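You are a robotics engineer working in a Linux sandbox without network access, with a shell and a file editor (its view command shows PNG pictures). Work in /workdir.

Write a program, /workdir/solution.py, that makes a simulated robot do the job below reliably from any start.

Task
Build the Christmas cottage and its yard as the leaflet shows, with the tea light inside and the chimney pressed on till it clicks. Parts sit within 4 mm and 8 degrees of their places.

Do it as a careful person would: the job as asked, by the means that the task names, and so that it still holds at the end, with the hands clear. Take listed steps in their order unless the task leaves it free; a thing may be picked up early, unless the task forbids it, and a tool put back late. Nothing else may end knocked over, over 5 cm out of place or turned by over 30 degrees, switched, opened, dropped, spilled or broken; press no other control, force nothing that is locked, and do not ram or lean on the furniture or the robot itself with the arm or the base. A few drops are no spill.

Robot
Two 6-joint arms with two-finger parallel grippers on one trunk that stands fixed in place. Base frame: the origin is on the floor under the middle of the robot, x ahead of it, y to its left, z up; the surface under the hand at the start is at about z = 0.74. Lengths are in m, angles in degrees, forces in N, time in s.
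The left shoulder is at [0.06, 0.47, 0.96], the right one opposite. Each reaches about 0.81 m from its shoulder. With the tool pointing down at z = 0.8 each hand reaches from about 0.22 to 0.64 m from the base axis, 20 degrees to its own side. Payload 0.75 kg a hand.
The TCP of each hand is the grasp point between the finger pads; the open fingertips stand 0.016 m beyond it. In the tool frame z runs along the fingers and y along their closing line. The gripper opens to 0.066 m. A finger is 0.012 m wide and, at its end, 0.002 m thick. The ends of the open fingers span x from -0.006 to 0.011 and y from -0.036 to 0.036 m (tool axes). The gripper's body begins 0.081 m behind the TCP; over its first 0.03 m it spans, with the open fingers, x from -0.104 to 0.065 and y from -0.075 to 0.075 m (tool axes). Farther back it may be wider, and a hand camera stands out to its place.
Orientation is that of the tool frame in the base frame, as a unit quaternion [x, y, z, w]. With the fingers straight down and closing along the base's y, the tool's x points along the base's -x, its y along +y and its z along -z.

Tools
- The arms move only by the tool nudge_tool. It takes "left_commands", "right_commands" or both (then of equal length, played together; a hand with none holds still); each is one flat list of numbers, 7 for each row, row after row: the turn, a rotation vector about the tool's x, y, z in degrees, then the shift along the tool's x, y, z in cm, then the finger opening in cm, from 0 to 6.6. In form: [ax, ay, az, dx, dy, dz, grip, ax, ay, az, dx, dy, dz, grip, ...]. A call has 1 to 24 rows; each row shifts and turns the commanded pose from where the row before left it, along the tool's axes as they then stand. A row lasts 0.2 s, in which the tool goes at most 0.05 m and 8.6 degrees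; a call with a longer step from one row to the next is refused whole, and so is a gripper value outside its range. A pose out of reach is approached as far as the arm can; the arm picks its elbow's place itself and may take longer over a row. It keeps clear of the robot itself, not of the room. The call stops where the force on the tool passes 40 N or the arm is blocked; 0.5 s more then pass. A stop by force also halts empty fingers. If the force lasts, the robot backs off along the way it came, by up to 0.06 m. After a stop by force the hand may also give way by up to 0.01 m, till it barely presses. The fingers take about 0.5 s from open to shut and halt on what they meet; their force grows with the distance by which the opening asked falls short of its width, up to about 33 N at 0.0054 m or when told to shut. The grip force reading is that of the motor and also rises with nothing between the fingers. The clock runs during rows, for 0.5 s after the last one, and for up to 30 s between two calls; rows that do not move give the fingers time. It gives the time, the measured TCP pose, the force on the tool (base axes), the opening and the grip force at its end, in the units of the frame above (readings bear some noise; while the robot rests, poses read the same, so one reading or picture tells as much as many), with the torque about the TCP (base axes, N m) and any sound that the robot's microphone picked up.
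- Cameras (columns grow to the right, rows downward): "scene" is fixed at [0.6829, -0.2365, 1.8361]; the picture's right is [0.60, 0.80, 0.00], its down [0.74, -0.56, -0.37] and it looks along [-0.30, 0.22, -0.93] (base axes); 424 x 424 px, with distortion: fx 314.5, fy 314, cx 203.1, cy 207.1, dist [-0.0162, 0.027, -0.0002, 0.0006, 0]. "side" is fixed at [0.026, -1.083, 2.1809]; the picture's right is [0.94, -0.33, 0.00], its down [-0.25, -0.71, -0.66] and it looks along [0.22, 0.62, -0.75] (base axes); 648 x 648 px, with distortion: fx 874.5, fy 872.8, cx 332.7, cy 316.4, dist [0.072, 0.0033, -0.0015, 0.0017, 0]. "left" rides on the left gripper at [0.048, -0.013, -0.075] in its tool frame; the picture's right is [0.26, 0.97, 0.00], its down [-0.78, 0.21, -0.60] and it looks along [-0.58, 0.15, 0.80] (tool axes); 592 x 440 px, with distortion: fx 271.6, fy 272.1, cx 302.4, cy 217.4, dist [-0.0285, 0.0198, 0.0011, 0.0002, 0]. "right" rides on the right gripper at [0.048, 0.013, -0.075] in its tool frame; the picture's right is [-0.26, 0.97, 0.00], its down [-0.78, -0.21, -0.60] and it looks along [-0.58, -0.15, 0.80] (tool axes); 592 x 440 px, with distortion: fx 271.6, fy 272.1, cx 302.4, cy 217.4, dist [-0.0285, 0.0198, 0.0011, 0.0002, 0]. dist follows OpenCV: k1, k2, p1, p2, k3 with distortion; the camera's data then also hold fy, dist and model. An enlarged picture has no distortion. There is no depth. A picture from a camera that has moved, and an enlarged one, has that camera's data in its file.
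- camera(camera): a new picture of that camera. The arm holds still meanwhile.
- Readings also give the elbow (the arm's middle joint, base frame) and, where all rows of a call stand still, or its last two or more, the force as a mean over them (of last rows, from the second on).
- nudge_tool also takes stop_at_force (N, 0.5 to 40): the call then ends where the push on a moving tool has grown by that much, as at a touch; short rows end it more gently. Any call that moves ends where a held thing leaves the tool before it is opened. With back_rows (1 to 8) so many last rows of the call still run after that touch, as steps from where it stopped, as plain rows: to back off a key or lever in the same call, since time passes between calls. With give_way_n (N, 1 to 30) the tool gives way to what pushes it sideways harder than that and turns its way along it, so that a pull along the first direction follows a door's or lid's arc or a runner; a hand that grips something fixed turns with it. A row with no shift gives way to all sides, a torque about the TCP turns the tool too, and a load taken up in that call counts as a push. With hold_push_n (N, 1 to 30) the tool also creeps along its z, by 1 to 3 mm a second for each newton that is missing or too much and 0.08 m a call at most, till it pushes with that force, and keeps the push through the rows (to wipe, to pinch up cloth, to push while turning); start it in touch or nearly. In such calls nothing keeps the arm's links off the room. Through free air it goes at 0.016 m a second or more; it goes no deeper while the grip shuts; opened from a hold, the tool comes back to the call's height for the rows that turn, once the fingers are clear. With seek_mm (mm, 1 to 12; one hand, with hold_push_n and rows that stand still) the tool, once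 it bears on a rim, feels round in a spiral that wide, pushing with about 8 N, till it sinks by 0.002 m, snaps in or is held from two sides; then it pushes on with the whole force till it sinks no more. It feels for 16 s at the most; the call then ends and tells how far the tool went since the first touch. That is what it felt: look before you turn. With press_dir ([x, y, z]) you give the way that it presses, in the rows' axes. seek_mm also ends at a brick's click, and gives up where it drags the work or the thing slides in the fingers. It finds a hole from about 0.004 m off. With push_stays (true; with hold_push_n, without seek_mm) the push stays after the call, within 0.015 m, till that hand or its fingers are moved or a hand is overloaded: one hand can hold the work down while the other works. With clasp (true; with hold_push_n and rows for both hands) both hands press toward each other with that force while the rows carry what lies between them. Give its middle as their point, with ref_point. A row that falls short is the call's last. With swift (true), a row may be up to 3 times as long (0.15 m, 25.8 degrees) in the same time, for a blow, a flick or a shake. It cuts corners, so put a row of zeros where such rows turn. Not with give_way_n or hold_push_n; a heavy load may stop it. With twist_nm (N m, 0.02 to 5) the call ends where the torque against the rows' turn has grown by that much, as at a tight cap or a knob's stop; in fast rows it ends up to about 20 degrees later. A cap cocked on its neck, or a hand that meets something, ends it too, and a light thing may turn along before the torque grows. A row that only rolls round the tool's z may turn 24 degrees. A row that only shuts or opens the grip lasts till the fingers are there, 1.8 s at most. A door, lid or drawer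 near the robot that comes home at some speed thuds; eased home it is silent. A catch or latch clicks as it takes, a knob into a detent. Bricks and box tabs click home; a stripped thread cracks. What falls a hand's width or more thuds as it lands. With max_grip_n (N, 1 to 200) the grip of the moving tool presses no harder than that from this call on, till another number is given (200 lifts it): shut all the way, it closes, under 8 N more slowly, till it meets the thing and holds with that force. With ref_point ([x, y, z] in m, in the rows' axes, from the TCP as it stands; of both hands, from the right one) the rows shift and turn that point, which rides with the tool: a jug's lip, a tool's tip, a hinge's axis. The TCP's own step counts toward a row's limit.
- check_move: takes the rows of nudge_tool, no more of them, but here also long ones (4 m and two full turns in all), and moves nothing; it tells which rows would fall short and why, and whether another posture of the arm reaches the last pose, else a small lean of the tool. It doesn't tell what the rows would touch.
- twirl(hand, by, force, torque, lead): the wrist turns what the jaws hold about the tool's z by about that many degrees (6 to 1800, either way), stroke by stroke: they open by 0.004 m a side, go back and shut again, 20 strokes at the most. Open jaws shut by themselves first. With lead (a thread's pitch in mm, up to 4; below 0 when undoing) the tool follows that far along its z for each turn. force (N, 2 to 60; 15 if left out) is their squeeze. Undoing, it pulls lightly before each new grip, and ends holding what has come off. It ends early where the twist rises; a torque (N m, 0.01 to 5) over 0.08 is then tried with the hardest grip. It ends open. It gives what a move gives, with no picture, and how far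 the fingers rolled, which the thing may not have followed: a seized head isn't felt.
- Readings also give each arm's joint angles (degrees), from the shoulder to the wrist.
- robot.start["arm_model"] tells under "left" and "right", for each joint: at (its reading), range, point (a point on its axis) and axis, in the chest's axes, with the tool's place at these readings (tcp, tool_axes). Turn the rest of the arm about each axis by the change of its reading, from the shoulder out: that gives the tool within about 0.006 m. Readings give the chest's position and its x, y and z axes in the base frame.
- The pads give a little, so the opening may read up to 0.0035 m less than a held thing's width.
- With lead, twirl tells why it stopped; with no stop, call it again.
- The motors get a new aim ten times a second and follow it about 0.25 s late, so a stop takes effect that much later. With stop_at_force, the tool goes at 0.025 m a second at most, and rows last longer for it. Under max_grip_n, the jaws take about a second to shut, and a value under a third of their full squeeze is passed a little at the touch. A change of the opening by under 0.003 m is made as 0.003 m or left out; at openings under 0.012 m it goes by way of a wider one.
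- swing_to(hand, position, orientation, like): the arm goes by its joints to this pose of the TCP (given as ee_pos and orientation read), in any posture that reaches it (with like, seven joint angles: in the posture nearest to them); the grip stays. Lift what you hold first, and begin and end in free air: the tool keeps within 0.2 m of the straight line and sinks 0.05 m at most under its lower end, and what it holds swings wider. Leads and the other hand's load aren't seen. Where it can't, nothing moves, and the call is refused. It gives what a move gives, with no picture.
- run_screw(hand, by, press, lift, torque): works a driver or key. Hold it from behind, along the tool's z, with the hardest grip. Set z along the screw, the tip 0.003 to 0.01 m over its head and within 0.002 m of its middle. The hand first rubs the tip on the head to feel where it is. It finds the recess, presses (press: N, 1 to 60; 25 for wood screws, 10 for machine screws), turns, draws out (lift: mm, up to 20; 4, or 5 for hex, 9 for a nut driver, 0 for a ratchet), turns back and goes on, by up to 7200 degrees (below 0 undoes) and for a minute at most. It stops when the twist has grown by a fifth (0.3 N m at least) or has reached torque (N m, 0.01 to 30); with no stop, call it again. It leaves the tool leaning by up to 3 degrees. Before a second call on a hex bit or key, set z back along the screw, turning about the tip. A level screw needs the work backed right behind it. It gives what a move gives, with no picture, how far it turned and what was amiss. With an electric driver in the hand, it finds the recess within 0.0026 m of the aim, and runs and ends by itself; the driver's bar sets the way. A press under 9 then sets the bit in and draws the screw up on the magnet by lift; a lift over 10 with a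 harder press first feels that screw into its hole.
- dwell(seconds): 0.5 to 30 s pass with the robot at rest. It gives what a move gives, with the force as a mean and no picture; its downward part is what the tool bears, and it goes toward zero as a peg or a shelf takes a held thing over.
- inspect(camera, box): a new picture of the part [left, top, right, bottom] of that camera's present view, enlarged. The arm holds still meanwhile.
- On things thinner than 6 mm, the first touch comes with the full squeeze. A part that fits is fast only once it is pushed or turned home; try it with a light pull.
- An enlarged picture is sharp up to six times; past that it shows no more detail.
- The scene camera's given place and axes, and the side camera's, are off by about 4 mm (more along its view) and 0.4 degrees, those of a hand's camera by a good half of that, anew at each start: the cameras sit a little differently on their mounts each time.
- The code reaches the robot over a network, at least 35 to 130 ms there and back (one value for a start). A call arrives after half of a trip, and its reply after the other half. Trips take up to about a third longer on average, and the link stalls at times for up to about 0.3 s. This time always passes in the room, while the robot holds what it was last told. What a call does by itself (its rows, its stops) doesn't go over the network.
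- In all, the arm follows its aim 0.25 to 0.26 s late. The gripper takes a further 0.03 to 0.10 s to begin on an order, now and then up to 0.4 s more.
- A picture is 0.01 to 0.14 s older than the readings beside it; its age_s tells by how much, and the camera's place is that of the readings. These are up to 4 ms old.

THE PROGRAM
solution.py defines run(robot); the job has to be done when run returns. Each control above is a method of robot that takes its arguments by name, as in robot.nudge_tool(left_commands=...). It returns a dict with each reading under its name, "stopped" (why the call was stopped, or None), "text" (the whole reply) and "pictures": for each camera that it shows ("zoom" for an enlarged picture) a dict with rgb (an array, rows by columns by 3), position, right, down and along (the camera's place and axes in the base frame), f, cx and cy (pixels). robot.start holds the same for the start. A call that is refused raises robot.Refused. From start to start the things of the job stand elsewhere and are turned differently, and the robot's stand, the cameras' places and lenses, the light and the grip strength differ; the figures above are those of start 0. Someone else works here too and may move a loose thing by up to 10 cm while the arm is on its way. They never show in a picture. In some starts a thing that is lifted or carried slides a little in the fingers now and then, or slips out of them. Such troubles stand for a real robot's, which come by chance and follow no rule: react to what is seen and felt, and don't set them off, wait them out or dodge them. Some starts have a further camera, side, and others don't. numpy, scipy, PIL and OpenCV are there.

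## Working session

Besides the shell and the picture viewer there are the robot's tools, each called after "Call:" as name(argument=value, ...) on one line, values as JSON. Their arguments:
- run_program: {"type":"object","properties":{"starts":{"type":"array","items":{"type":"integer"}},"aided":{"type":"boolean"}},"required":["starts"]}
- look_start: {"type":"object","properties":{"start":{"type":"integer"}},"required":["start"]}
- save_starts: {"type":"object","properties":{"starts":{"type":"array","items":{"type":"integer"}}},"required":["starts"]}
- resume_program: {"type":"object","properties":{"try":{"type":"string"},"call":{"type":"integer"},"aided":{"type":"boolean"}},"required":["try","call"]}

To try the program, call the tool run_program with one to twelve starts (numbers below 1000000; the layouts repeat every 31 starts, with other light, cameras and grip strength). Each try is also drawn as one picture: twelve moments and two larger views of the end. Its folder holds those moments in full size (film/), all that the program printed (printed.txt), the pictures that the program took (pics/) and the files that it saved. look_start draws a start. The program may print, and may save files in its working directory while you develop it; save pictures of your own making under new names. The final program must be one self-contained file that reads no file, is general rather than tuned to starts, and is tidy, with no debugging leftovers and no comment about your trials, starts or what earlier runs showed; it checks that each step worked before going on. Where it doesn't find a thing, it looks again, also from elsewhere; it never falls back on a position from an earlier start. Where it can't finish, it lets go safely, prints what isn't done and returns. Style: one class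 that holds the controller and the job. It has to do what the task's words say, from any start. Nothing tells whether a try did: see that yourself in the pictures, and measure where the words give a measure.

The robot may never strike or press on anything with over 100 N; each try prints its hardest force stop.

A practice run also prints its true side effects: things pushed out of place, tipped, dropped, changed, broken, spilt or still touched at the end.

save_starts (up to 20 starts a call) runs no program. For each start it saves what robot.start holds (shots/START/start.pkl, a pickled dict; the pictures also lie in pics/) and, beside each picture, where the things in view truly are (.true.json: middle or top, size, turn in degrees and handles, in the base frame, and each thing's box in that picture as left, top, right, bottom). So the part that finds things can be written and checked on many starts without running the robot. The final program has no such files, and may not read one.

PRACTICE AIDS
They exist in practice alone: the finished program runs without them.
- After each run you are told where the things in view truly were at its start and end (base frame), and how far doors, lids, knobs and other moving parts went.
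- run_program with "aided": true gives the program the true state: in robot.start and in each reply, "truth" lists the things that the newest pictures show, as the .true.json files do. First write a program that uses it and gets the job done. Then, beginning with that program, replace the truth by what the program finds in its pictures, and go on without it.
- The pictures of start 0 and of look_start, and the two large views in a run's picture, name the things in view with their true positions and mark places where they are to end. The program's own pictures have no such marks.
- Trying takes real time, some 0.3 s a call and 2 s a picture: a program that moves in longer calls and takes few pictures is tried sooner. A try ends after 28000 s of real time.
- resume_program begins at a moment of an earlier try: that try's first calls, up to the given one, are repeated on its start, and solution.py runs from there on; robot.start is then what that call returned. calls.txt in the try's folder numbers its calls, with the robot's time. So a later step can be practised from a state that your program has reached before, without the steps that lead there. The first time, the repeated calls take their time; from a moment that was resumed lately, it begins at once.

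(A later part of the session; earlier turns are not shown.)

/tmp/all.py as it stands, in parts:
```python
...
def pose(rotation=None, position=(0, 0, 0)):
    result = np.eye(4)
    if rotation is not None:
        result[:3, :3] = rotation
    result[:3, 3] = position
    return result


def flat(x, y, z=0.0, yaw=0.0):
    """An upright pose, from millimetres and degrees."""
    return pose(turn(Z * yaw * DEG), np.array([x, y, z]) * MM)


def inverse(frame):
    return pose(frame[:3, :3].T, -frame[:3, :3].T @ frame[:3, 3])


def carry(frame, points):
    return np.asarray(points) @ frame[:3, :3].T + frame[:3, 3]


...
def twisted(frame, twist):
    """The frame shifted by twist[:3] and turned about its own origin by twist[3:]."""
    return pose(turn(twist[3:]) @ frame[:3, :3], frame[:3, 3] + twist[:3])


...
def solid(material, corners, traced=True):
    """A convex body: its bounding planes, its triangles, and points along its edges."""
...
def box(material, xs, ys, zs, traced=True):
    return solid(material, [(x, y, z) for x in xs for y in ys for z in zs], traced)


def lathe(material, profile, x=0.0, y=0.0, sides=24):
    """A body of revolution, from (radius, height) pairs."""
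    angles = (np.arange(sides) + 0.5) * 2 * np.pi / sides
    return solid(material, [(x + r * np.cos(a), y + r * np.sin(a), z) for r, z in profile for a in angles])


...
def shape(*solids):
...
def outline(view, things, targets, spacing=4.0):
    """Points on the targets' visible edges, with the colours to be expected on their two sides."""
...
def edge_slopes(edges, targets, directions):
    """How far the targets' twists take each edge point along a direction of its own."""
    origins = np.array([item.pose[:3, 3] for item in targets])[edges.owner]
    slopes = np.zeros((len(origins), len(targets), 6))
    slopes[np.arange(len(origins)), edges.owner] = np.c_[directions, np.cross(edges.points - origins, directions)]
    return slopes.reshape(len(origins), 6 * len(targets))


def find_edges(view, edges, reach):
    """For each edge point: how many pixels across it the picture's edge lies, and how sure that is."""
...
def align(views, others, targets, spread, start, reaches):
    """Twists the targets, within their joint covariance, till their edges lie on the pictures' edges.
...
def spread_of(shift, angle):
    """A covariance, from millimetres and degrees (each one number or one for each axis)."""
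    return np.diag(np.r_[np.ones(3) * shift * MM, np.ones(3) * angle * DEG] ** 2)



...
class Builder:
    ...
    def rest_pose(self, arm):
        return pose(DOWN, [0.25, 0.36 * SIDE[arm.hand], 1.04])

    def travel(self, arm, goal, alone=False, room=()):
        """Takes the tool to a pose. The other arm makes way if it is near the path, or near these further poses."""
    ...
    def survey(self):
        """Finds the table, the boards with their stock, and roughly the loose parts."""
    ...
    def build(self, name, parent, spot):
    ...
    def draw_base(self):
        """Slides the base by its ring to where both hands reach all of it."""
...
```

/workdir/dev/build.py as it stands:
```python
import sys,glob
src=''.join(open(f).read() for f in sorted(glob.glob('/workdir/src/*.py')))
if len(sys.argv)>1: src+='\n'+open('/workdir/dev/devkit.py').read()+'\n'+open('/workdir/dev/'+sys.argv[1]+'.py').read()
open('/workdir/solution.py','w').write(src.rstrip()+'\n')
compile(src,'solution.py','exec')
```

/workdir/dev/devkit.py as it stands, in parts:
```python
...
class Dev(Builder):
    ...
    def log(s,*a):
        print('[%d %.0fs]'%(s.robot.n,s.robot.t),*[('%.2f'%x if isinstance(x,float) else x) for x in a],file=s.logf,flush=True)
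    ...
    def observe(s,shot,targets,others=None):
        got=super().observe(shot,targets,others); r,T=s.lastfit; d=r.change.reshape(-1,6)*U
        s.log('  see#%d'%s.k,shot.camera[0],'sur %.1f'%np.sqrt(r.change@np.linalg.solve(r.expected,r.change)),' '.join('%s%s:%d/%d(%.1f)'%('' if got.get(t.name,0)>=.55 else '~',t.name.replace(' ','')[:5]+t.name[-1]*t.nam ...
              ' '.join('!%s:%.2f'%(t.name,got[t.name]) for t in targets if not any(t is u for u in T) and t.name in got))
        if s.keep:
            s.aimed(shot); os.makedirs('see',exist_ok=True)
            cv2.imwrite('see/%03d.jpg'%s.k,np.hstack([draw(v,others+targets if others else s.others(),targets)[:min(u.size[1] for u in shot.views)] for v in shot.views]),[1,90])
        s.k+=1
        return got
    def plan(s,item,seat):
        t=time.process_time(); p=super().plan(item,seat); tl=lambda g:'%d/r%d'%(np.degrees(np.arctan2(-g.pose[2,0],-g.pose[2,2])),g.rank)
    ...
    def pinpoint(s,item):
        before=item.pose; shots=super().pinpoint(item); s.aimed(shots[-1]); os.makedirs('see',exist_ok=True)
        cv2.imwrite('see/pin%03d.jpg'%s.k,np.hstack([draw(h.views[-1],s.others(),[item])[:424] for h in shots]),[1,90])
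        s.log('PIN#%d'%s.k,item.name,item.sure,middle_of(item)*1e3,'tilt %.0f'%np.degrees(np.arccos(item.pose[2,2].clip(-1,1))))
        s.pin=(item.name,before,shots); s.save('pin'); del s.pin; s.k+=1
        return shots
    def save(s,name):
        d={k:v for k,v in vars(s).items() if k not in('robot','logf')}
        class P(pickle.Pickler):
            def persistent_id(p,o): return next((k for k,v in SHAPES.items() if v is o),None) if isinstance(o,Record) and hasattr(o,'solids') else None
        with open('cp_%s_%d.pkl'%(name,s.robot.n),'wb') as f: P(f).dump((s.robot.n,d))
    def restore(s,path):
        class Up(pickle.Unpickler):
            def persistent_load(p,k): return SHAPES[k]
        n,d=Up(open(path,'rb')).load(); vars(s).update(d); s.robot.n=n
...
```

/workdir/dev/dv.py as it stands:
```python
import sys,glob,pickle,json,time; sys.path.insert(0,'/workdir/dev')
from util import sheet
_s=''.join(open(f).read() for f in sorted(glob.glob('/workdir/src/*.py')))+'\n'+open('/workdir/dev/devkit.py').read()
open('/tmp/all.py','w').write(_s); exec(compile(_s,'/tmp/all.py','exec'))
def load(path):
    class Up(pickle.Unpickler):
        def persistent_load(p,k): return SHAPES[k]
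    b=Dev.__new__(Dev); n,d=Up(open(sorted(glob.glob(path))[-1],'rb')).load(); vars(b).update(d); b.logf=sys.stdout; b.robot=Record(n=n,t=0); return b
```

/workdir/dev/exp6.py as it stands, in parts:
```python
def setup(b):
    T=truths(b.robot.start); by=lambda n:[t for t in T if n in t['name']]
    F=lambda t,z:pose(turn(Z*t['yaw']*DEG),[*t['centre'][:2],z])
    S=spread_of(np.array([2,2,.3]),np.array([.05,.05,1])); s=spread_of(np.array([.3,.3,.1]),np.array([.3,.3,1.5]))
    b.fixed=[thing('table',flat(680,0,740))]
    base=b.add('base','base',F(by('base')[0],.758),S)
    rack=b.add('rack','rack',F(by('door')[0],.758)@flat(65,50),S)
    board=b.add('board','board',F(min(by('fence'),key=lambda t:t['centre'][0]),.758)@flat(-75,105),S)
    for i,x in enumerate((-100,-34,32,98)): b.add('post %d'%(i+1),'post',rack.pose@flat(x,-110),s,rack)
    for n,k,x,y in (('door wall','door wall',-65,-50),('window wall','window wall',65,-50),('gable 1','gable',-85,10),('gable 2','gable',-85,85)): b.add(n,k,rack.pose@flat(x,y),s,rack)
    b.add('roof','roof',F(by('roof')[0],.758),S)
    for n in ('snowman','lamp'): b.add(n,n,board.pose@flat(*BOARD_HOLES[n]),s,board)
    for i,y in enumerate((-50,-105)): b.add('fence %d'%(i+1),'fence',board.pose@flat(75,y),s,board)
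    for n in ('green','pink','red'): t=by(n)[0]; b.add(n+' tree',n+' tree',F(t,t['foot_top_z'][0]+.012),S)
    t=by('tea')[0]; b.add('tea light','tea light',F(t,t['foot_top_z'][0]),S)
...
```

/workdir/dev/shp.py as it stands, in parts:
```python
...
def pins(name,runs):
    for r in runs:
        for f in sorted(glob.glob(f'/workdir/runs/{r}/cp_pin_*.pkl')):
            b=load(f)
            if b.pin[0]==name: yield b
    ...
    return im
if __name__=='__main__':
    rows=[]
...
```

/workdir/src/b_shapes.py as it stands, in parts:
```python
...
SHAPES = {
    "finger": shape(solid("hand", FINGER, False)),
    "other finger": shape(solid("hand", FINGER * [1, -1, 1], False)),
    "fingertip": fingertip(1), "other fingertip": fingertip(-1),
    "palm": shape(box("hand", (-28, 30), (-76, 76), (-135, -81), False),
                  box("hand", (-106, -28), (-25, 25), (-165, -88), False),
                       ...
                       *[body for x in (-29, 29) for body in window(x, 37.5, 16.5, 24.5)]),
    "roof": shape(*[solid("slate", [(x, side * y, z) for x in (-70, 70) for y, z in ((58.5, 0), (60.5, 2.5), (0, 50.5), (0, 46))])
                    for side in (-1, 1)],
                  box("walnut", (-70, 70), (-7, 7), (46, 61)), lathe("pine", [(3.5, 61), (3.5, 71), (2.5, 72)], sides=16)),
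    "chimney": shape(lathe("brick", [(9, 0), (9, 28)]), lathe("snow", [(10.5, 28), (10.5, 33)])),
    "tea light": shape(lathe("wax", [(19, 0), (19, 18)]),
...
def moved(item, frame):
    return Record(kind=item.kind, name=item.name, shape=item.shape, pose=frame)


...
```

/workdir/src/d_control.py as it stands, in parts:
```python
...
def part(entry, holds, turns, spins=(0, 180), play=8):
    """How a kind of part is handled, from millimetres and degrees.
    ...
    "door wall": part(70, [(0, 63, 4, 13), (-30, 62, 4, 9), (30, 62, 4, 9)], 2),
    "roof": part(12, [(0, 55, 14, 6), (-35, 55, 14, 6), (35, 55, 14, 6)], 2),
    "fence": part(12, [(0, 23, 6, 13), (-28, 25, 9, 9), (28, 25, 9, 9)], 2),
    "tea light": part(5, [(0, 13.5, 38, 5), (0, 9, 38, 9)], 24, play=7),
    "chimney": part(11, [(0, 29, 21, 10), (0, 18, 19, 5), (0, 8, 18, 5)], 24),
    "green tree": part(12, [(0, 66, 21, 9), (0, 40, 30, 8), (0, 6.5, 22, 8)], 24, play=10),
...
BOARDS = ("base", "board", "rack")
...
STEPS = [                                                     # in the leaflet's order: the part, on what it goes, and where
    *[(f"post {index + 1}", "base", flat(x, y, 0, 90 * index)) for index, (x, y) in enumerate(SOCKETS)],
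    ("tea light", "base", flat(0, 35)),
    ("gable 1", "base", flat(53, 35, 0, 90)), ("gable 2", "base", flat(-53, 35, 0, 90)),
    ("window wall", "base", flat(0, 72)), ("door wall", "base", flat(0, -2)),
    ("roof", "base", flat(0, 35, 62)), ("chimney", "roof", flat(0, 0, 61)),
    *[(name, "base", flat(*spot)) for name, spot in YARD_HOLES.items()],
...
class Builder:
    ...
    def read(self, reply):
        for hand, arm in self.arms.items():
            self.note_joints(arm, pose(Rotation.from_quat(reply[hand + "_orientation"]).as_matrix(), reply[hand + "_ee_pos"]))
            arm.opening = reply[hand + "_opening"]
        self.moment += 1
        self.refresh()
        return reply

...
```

View /workdir/v/a.png

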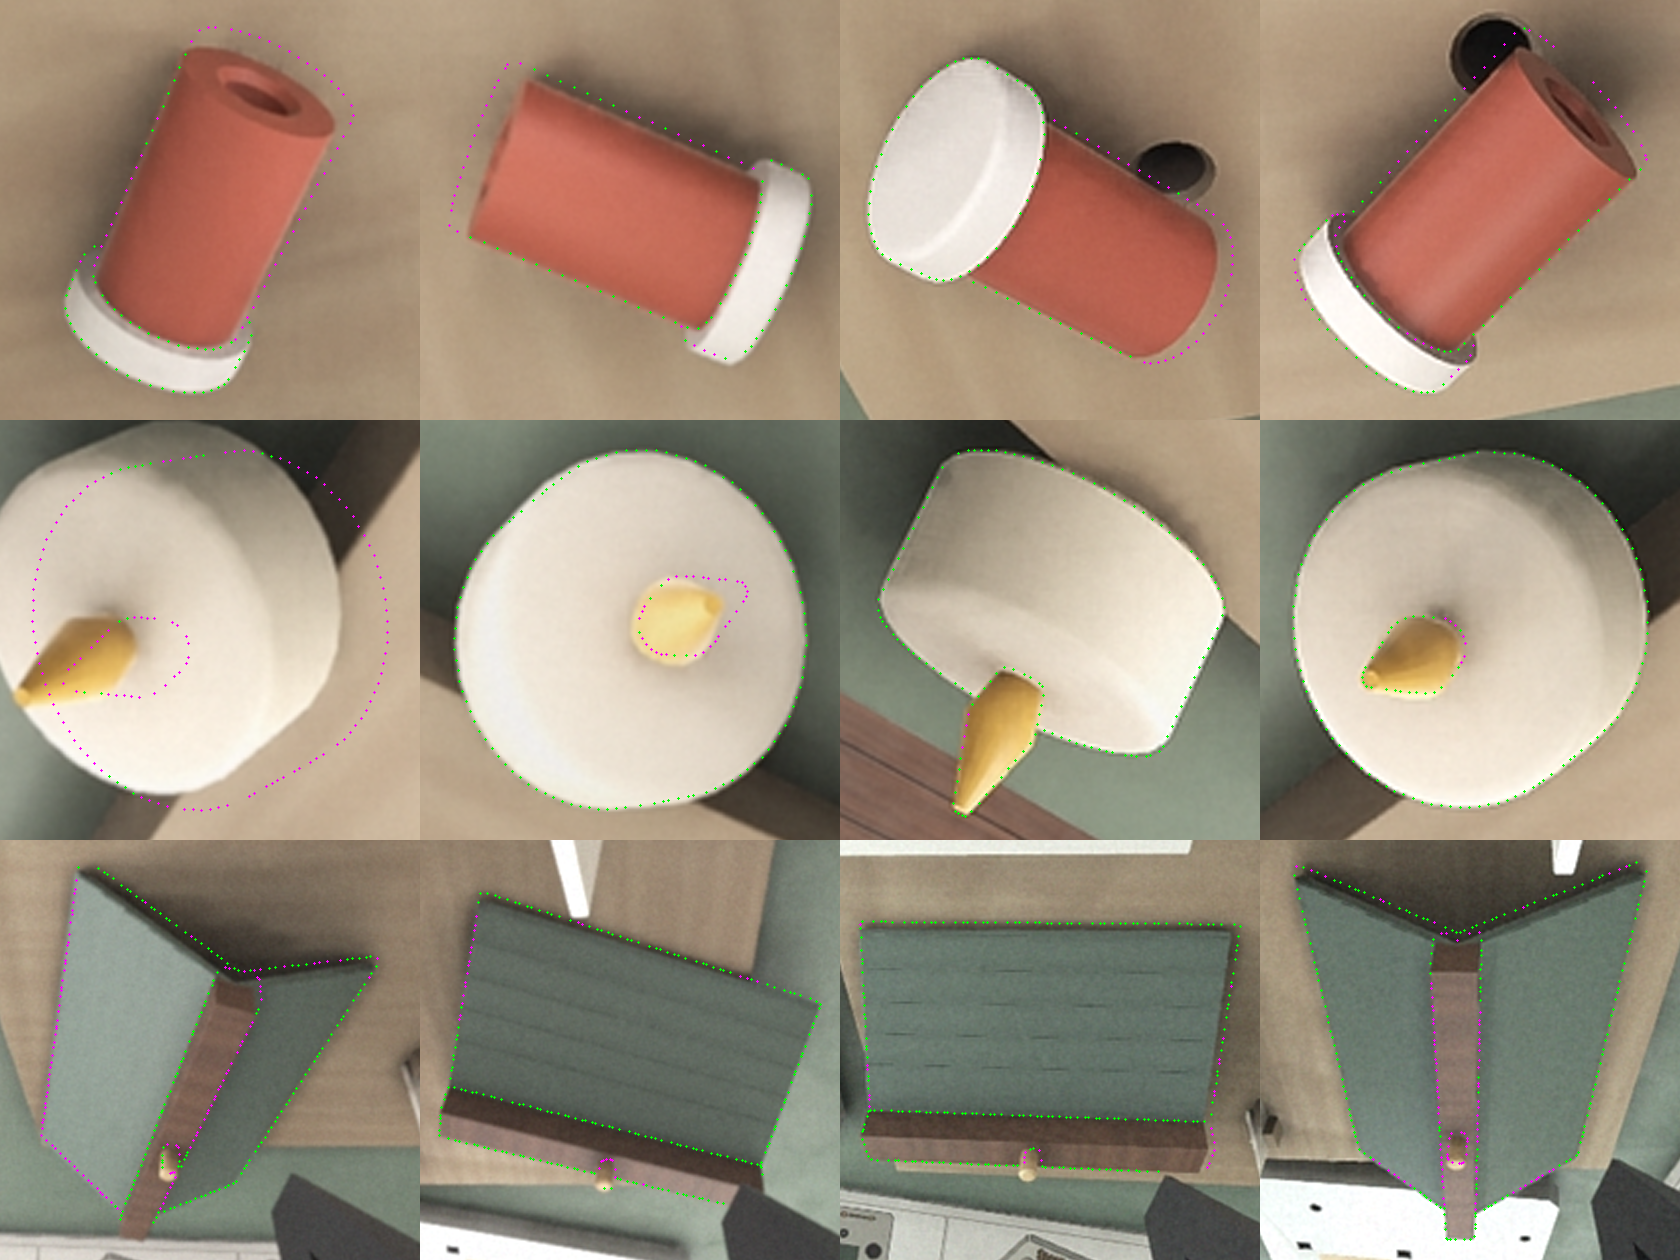

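```bash
cd /workdir && grep "see#" runs/015_start4/log.txt | tail -22 | cut -c1-260; export OMP_NUM_THREADS=1 OPENBLAS_NUM_THREADS=1; cat > dev/fitshape.py <<'E'
from shp import *
def residual(v,others,it):
    e=outline(v,others+[it],[it],2); off,sure=find_edges(v,e,4); return e,off,sure
def fitshape(make,p0,cases,spread=spread_of(1.5,1.5),rounds=5,free=None):
    """cases: (view, others, pose). Gauss-Newton: shape slopes from how far edge points are from the perturbed shape's marks"""
    from scipy.spatial import cKDTree
    p=np.array(list(p0.values()),float); names=list(p0); poses=[c[2] for c in cases]; tw=[np.zeros(6) for c in cases]
    for r in range(rounds):
        S=make(**dict(zip(names,p))); P=[make(**dict(zip(names,p+0.2*d))) for d in np.eye(len(p))]
        H=np.eye(len(p))/2**2; g=np.zeros(len(p)); tot=[0,0]
        for k,(v,others,T) in enumerate(cases):
            it=Record(kind='x',name='x',shape=S,pose=T)
            f=align([v],others,[it],spread,tw[k],(12,8,5,4) if r==0 else (4,3)); tw[k]=f.change; it.pose=twisted(T,f.change); tot[0]+=f.found[0]; tot[1]+=f.seen[0]
            e=outline(v,others+[it],[it],2); off,sure=find_edges(v,e,7 if r<2 else 3)
            A=edge_slopes(e,[it],e.across/e.pixel[:,None]); loc=carry(inverse(it.pose),e.points); ac=e.across@it.pose[:3,:3]
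            al=S.along[cKDTree(S.points).query(loc)[1]]; B=[]
            for Q in P:
                i=cKDTree(np.c_[Q.points,np.abs(Q.along)*.003]).query(np.c_[loc,np.abs(al)*.003])[1]; d=Q.points[i]-loc; d-=Q.along[i]*(d*Q.along[i]).sum(1)[:,None]
                B.append((d*ac).sum(1)/e.pixel/0.2)
            J=np.c_[np.array(B).T,A,np.sign(e.step.sum(1))]; w=sure/(1+(off/(4 if r<2 else 1.2))**2)/1.5**2
            M=J.T@(J*w[:,None]); bb=J.T@(w*off); n=len(p); M[n:,n:]+=linalg.block_diag(np.linalg.inv(spread),1/.3**2); bb[n:n+6]-=np.linalg.inv(spread)@f.change
            K=M[:n,n:]@np.linalg.inv(M[n:,n:]); H+=M[:n,:n]-K@M[n:,:n]; g+=bb[:n]-K@bb[n:]
        p=p+np.linalg.solve(H,g); print(tot,dict(zip(names,np.round(p,2).tolist())))
    print('sd',np.sqrt(np.diag(np.linalg.inv(H))))
def cases_of(name,runs):
    return [(s.views[-1],b.others(b.things[name]),b.things[name].pose) for b in pins(name,runs) for s in b.pin[2][:2]]
chim=lambda r,z0,R,top:shape(lathe("brick",[(r,z0),(r,28)]),lathe("snow",[(R,28),(R,top)]))
roof=lambda L,yi,yo,zo,zt,zi,w,h,r,hp:shape(*[solid("slate",[(x,side*y,z) for x in(-L,L) for y,z in((yi,0),(yo,zo),(0,zt),(0,zi))]) for side in(-1,1)],box("walnut",(-L,L),(-w,w),(zi+.5,h)),lathe("pine",[(r,h),(r,hp-1),(r-1,hp)],sides=16))
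if __name__=='__main__':
    R=sys.argv[1:]
    fitshape(chim,dict(r=8.6,z0=1.8,R=10.5,top=33),cases_of('chimney',R))
    fitshape(roof,dict(L=70,yi=58.5,yo=60.5,zo=2.5,zt=50.5,zi=46,w=7,h=61,r=3.5,hp=73),cases_of('roof',R),spread_of(1.5,.5),7)
E
cd dev && python fitshape.py 015_start4 015_start14
```

```text
[12 4s]   see#4 r sur 0.4 base:32/32(7.0) 
[12 4s]   see#5 s sur 3.2 board:229/238(5.2) snowm:22/32(5.4) lamp:28/29(18.4) 
[12 4s]   see#6 l sur 0.0  
[12 4s]   see#7 r sur 1.5 board:133/146(2.4) snowm:29/30(2.4) lamp:15/27(1.6) 
[12 4s]   see#8 s sur 1.3 rack:186/210(6.3) post11:25/28(13.1) post22:23/29(10.2) post33:25/29(7.7) post44:26/31(6.4) gable1:40/41(1.8) gable2:44/45(4.7) doorw:50/54(4.1) windo:61/66(10.1) 
[12 4s]   see#9 l sur 1.2 ~rack:62/123(3.5) post11:23/31(2.7) post22:21/31(3.1) post33:19/30(3.6) post44:27/34(4.1) gable1:16/19(4.1) doorw:50/62(3.8) windo:60/69(2.9) 
[12 4s]   see#10 r sur 0.0  
[12 4s]   see#11 s sur 1.3 base:570/591(1.1) board:231/240(0.8) snowm:23/30(0.9) lamp:29/29(0.9) rack:185/210(1.2) post11:25/28(1.2) post22:23/29(1.2) post33:25/29(1.2) post44:26/31(1.3) gable1:40/41(1.3) gable2:43/45(1.3) doorw:50/54(1.2) windo:61/65(1.2) 
[12 4s]   see#12 l sur 0.7 base:73/90(0.5) ~rack:62/123(0.0) post11:22/31(0.1) post22:22/32(0.0) post33:19/30(0.0) post44:27/34(0.1) gable1:16/19(0.1) doorw:50/62(0.0) windo:60/69(0.1) 
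[12 4s]   see#13 r sur 0.6 base:33/33(0.2) board:132/146(0.2) snowm:29/30(0.2) lamp:17/27(0.1) 
[14 32s]   see#14 l sur 1.0 base:64/82(1.1) rack:51/52(0.8) gable1:36/41(0.8) gable2:59/79(0.9) 
[17 38s]   see#15 l sur 1.7 base:140/161(4.4) ~board:13/27(6.4) lamp:16/18(5.9) rack:44/48(2.9) post22:14/16(3.4) post33:11/12(3.0) gable1:12/13(2.5) gable2:12/14(2.4) doorw:41/44(2.8) windo:11/18(3.4) 
[23 48s]   see#17 r sur 1.9 board:67/68(7.2) 
[26 54s]   see#18 r sur 1.6 board:80/85(6.8) ~lamp:0/6(6.9) 
[32 64s]   see#20 r sur 1.3 board:72/76(0.9) snowm:85/90(0.6) green:58/70(2.0) 
[36 71s]   see#21 r sur 2.7 board:106/109(3.7) lamp:41/41(4.3) green:57/67(4.6) 
[41 76s]   see#23 r sur 1.1 board:18/18(2.5) 
[45 83s]   see#24 r sur 0.0  
[51 94s]   see#26 r sur 3.1 board:63/78(5.9) redtr:10/13(5.3) !fence 1:0.35 !fence 2:0.29
[55 101s]   see#27 r sur 3.1 base:132/134(4.3) board:139/142(4.5) lamp:45/48(4.3) ~rack:6/11(4.0) ~roof:8/8(4.6) green:14/15(5.3) !snowman:0.29
[61 113s]   see#29 r sur 2.4 base:31/33(2.7) board:106/107(1.2) lamp:69/79(1.3) pinkt:26/28(2.0) ~teali:5/5(2.4) 
[64 118s]   see#30 r sur 2.6 base:222/228(1.2) board:83/84(1.4) lamp:55/57(1.5) ~rack:10/19(2.7) post11:16/18(2.8) ~post22:9/9(3.2) ~post33:7/7(3.5) post44:18/18(3.9) ~gable1:7/7(3.2) windo:17/17(2.6) roof:43/51(1.7) green:53/62(1.3) pinkt:25/40(1.8) !snowman:
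[np.float64(308.0), np.int64(383)] {'r': 8.47, 'z0': 1.51, 'R': 10.52, 'top': 32.27}
[np.float64(339.0), np.int64(385)] {'r': 8.48, 'z0': 1.5, 'R': 10.52, 'top': 32.25}
[np.float64(331.0), np.int64(383)] {'r': 8.45, 'z0': 1.48, 'R': 10.57, 'top': 32.3}
[np.float64(358.0), np.int64(391)] {'r': 8.43, 'z0': 1.5, 'R': 10.57, 'top': 32.34}
[np.float64(349.0), np.int64(386)] {'r': 8.43, 'z0': 1.51, 'R': 10.57, 'top': 32.34}
sd [0.07 0.18 0.1  0.14]
[np.float64(525.0), np.int64(748)] {'L': 70.69, 'yi': 52.4, 'yo': 61.4, 'zo': 2.92, 'zt': 51.32, 'zi': 46.45, 'w': 7.03, 'h': 62.16, 'r': 3.5, 'hp': 74.3}
[np.float64(542.0), np.int64(746)] {'L': 70.68, 'yi': 50.56, 'yo': 61.36, 'zo': 3.5, 'zt': 51.61, 'zi': 46.65, 'w': 6.93, 'h': 62.67, 'r': 3.41, 'hp': 74.78}
[np.float64(535.0), np.int64(741)] {'L': 70.53, 'yi': 50.18, 'yo': 61.49, 'zo': 3.26, 'zt': 51.83, 'zi': 46.59, 'w': 6.95, 'h': 62.2, 'r': 3.51, 'hp': 74.46}
[np.float64(552.0), np.int64(759)] {'L': 70.34, 'yi': 49.51, 'yo': 61.52, 'zo': 3.15, 'zt': 52.09, 'zi': 46.44, 'w': 6.93, 'h': 62.08, 'r': 3.62, 'hp': 74.38}
[np.float64(538.0), np.int64(739)] {'L': 70.32, 'yi': 49.37, 'yo': 61.56, 'zo': 2.91, 'zt': 52.11, 'zi': 46.27, 'w': 6.92, 'h': 61.97, 'r': 3.7, 'hp': 74.03}
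[np.float64(554.0), np.int64(750)] {'L': 70.26, 'yi': 49.15, 'yo': 61.56, 'zo': 2.84, 'zt': 52.11, 'zi': 46.23, 'w': 6.88, 'h': 62.02, 'r': 3.69, 'hp': 74.09}
[np.float64(553.0), np.int64(746)] {'L': 70.24, 'yi': 48.79, 'yo': 61.54, 'zo': 2.85, 'zt': 52.21, 'zi': 46.29, 'w': 6.9, 'h': 62.05, 'r': 3.71, 'hp': 74.21}
sd [0.34 0.91 0.29 0.82 0.92 0.72 0.2  0.68 0.32 0.79]
```

```bash
cd /workdir && python - <<'E'
import json,glob
for s in (0,4,14):
    for t in json.load(open(f'shots/{s}/pics/000_scene.true.json' if glob.glob(f'shots/{s}/pics/000_scene.true.json') else glob.glob(f'shots/{s}/pics/*scene.true.json')[0]))['things']:
        if s==0 or 'roof' in t['name']: print(t['name'],t['size'],t.get('foot_top_z'))
p='src/b_shapes.py'; s=open(p).read()
s=s.replace('((58.5, 0), (60.5, 2.5), (0, 50.5), (0, 46))','((59, 0), (61.5, 3), (0, 51.8), (0, 46.5))').replace('box("walnut", (-70, 70), (-7, 7), (46, 61)), lathe("pine", [(3.5, 61), (3.5, 71), (2.5, 72)], sides=16))','box("walnut", (-70, 70), (-7, 7), (46.5, 62)), lathe("pine", [(3.5, 62), (3.5, 73), (2.5, 74)], sides=16))')
s=s.replace('lathe("brick", [(9, 0), (9, 28)]), lathe("snow", [(10.5, 28), (10.5, 33)])','lathe("brick", [(8.5, 0), (8.5, 26.5)]), lathe("snow", [(10.5, 26.5), (10.5, 31)])')
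open(p,'w').write(s)
p='src/d_control.py'; s=open(p).read()
s=s.replace('part(11, [(0, 29, 21, 10), (0, 18, 19, 5), (0, 8, 18, 5)], 24)','part(12, [(0, 27, 21, 10), (0, 17, 18, 5), (0, 7, 17, 5)], 24)').replace('flat(0, 0, 61))','flat(0, 0, 62))').replace('(0, 55, 14, 6), (-35, 55, 14, 6), (35, 55, 14, 6)','(0, 56, 14, 6), (-35, 56, 14, 6), (35, 56, 14, 6)')
open(p,'w').write(s)
p='dev/devkit.py'; s=open(p).read()
s=s.replace('''        s.k+=1
        return got''','''            if len(shot.views)>1 and shot.arm:
                v=shot.views[-1]; s.dump('see/%03d.pkl'%s.k,Record(view=Record(**{**vars(v),'rgb':cv2.imencode('.jpg',v.rgb.astype(np.uint8),[1,96])[1]}),things={n:moved(t,t.pose) for n,t in s.things.items()},fixed=s.fixed,held=[t.name for t in s.things.values() if t.holder]))
        s.k+=1
        return got''')
old=s[s.index("    def save(s,name):"):s.index("    def restore")]
s=s.replace(old,'''    def dump(s,path,obj):
        class P(pickle.Pickler):
            def persistent_id(p,o): return next((k for k,v in SHAPES.items() if v is o),None) if isinstance(o,Record) and hasattr(o,'solids') else None
        with open(path,'wb') as f: P(f).dump(obj)
    def save(s,name):
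        s.dump('cp_%s_%d.pkl'%(name.replace(' ',''),s.robot.n),(s.robot.n,{k:v for k,v in vars(s).items() if k not in('robot','logf')}))
''')
s=s.replace("t.name.replace(' ','')[:5]+t.name[-1]*t.name[-1].isdigit()","t.name[:4]+t.name[-1]*t.name[-1].isdigit()")
s=s.replace("""' '.join('%s%s:%d/%d(%.1f)'%(""","""' '.join('%s%s:%d/%d(%.1f)'%(""").replace("zip(T,r.found,r.seen,d) if n>=5)","zip(T,r.found,r.seen,d) if n>=12 and (t.holder or t.name in BOARDS or t.name==getattr(s,'current','') or f<.55*n))")
s=s.replace("s.pin=(item.name,before,shots); s.save('pin')","s.pin=(item.name,before,shots); s.save('pin')")
open(p,'w').write(s)
E
cat > dev/exp12.py <<'E'
def body(b):
    if os.path.exists('/workdir/dev/resume.txt'): b.restore(open('/workdir/dev/resume.txt').read().strip())
    else:
        b.survey(); b.save('survey'); b.draw_base(); b.save('drag')
    for name,parent,spot in STEPS:
        if not b.things[name].done:
            b.current=name; b.log('=====',name,'%.0fs real'%(time.time()-b.t0)); b.build(name,parent,spot); b.save(name)
    for a in b.arms.values(): b.travel(a,b.rest_pose(a))
E
python dev/build.py exp12
```

```text
snowy yard base [0.26, 0.204, 0.025] [0.74, 0.765]
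grooved corner post [0.018, 0.018, 0.085] [0.743, 0.828]
grooved corner post [0.018, 0.018, 0.085] [0.743, 0.828]
grooved corner post [0.018, 0.018, 0.085] [0.743, 0.828]
grooved corner post [0.018, 0.018, 0.085] [0.743, 0.828]
door wall [0.096, 0.007, 0.07] [0.758, 0.828]
window wall [0.096, 0.004, 0.07] [0.758, 0.828]
gable wall [0.064, 0.004, 0.108] [0.758, 0.866]
gable wall [0.064, 0.004, 0.108] [0.758, 0.866]
battery tea light [0.038, 0.038, 0.036] [0.758, 0.794]
cottage roof [0.14, 0.121, 0.072] [0.758, 0.83]
picket fence [0.072, 0.009, 0.048] [0.746, 0.794]
picket fence [0.072, 0.009, 0.048] [0.746, 0.794]
green brush tree [0.042, 0.042, 0.117] [0.746, 0.863]
pink brush tree [0.034, 0.034, 0.08] [0.74, 0.82]
red brush tree [0.038, 0.038, 0.097] [0.74, 0.837]
cottage roof [0.14, 0.121, 0.072] [0.758, 0.83]
cottage roof [0.14, 0.121, 0.072] [0.758, 0.83]
```

Call:
run_program(starts=[0], aided=true)

```text
start 0: the program ran to its end; ended at 33 s after 15 calls; force stops 0; side effects: none; picture: runs/016_start0/film.png
truly, at the start (base frame, m): snowy yard base middle [0.517, 0.042, 0.752], turned 83.0 degrees; grooved corner post middle [0.345, 0.439, 0.785], turned -78.0 degrees; grooved corner post middle [0.359, 0.375, 0.785], turned -78.0 degrees; grooved corner post middle [0.372, 0.31, 0.785], turned -78.0 degrees; grooved corner post middle [0.386, 0.246, 0.785], turned -78.0 degrees; door wall middle [0.411, 0.417, 0.793], turned -78.0 degrees; window wall middle [0.438, 0.29, 0.793], turned -78.0 degrees; gable wall middle [0.466, 0.449, 0.812], turned -78.0 degrees; gable wall middle [0.539, 0.465, 0.812], turned -78.0 degrees; battery tea light middle [0.337, -0.191, 0.776], turned 23.0 degrees; cottage roof middle [0.572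, 0.305, 0.794], turned 96.0 degrees; picket fence middle [0.353, -0.359, 0.77], turned -94.0 degrees; picket fence middle [0.408, -0.362, 0.77], turned -94.0 degrees; green brush tree middle [0.564, -0.208, 0.804], turned -94.0 degrees; pink brush tree middle [0.621, -0.221, 0.78], turned 84.0 degrees; red brush tree middle [0.328, -0.433, 0.788], turned 95.0 degrees
truly, at the end (base frame, m): snowy yard base middle [0.453, -0.012, 0.752], turned 81.0 degrees; grooved corner post middle [0.345, 0.439, 0.785], turned -78.0 degrees; grooved corner post middle [0.359, 0.375, 0.785], turned -78.0 degrees; grooved corner post middle [0.372, 0.31, 0.785], turned -78.0 degrees; grooved corner post middle [0.386, 0.246, 0.785], turned -78.0 degrees; door wall middle [0.411, 0.417, 0.793], turned -78.0 degrees; window wall middle [0.438, 0.29, 0.793], turned -78.0 degrees; gable wall middle [0.466, 0.449, 0.812], turned -78.0 degrees; gable wall middle [0.539, 0.465, 0.812], turned -78.0 degrees; battery tea light middle [0.337, -0.191, 0.776], turned 23.0 degrees; cottage roof middle [0.572, 0.305, 0.794], turned 96.0 degrees; picket fence middle [0.353, -0.359, 0.77], turned -94.0 degrees; picket fence middle [0.408, -0.362, 0.77], turned -94.0 degrees; green brush tree middle [0.564, -0.208, 0.804], turned -94.0 degrees; pink brush tree middle [0.621, -0.221, 0.78], turned 84.0 degrees; red brush tree middle [0.328, -0.433, 0.788], turned 95.0 degrees
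EXC
```

```bash
cd /workdir && tail -22 runs/016_start0/log.txt | cut -c1-200; ls runs/016_start0 runs/016_start0/see
```

```text
[12 4s]   see#9 l sur 1.2  !rack:0.40
[12 4s]   see#10 r sur 0.0  
[12 4s]   see#11 s sur 1.0 base:535/551(0.7) boar:252/262(0.7) rack:206/228(0.6) 
[12 4s]   see#12 l sur 1.2 base:100/114(0.6) !rack:0.39
[12 4s]   see#13 r sur 0.8 base:36/36(0.4) boar:127/142(0.2) 
[12 4s] drag [0.52 0.04 0.76] [-0.14  0.    0.  ]
[15 33s]   see#14 l sur 2.8 boar:49/55(19.3) !base:0.06 !snowman:0.31 !lamp:0.42
[15 33s]   see#15 l sur 1.0 boar:65/75(1.5) !base:0.08 !snowman:0.21 !lamp:0.38
[15 33s]   see#16 l sur 0.4 boar:65/75(0.2) !base:0.12 !snowman:0.26 !lamp:0.39
Traceback (most recent call last):
  File "solution.py", line 1803, in run
    try: body(b)
         ~~~~^^^
  File "solution.py", line 1810, in body
    b.survey(); b.save('survey'); b.draw_base(); b.save('drag')
                                  ~~~~~~~~~~~^^
  File "solution.py", line 1719, in draw_base
    self.confirm([arm], [base])
    ~~~~~~~~~~~~^^^^^^^^^^^^^^^
  File "solution.py", line 1497, in confirm
    raise Trouble(f"the {name} is not where it was expected")
<run_path>.Trouble: the base is not where it was expected
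runs/016_start0:
calls.txt
cp_end_15.pkl
cp_survey_12.pkl
film
film.png
log.txt
pics
printed.txt
see
solution.py

runs/016_start0/see:
000.jpg
001.jpg
002.jpg
003.jpg
004.jpg
005.jpg
006.jpg
007.jpg
008.jpg
009.jpg
010.jpg
011.jpg
012.jpg
013.jpg
014.jpg
015.jpg
016.jpg
```

View /workdir/runs/016_start0/film.png

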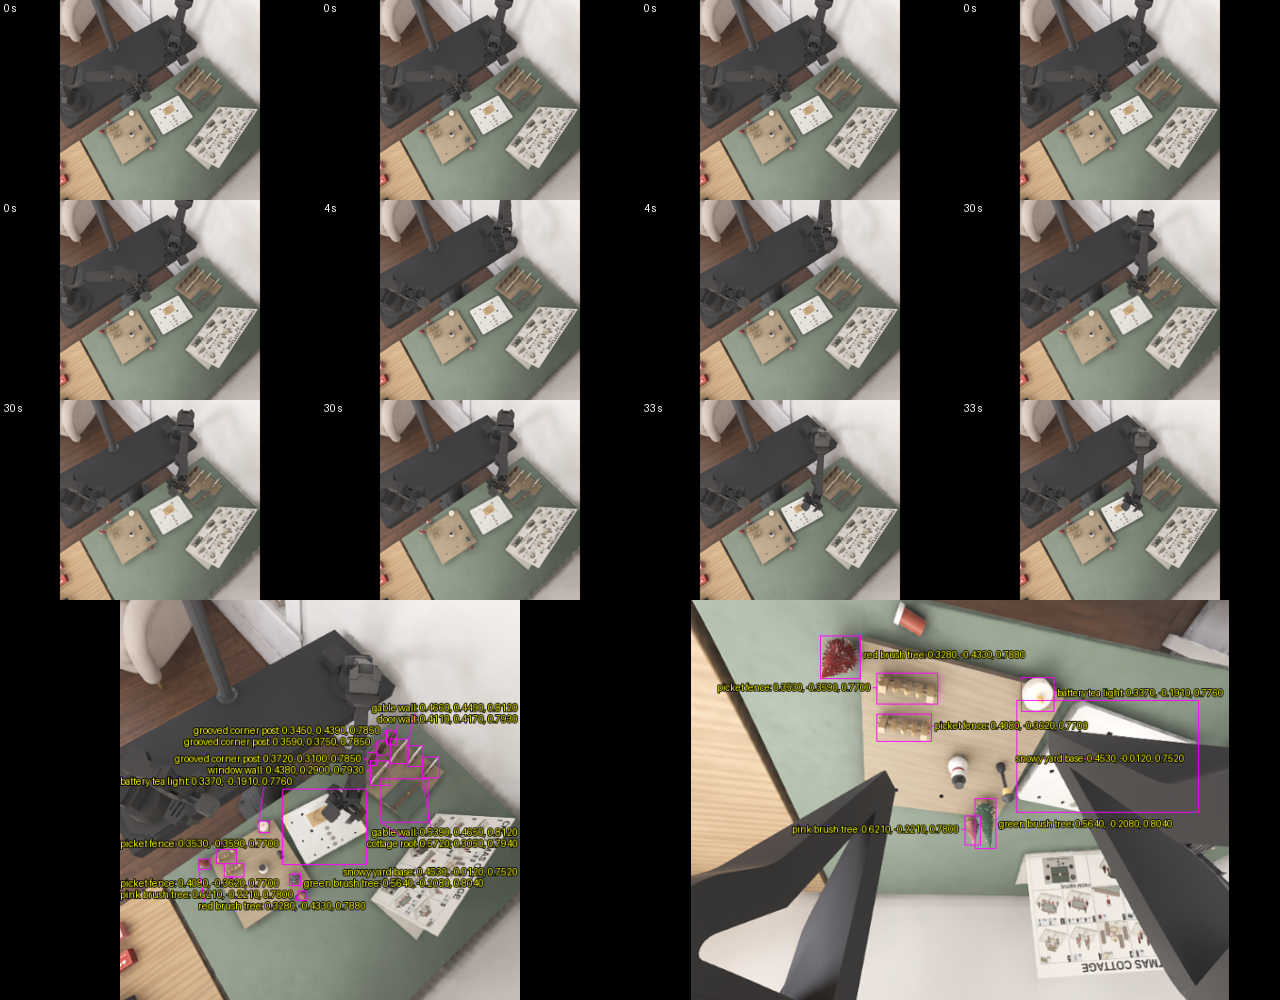

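```bash
cd /workdir && python -c "
import cv2,numpy as np
r='runs/016_start0/see/'
cv2.imwrite('v/a.png',cv2.resize(np.hstack([cv2.imread(r+'012.jpg'),cv2.imread(r+'014.jpg')]),None,fx=1.4,fy=1.4,interpolation=cv2.INTER_NEAREST))"
```

```text
(no output)
```

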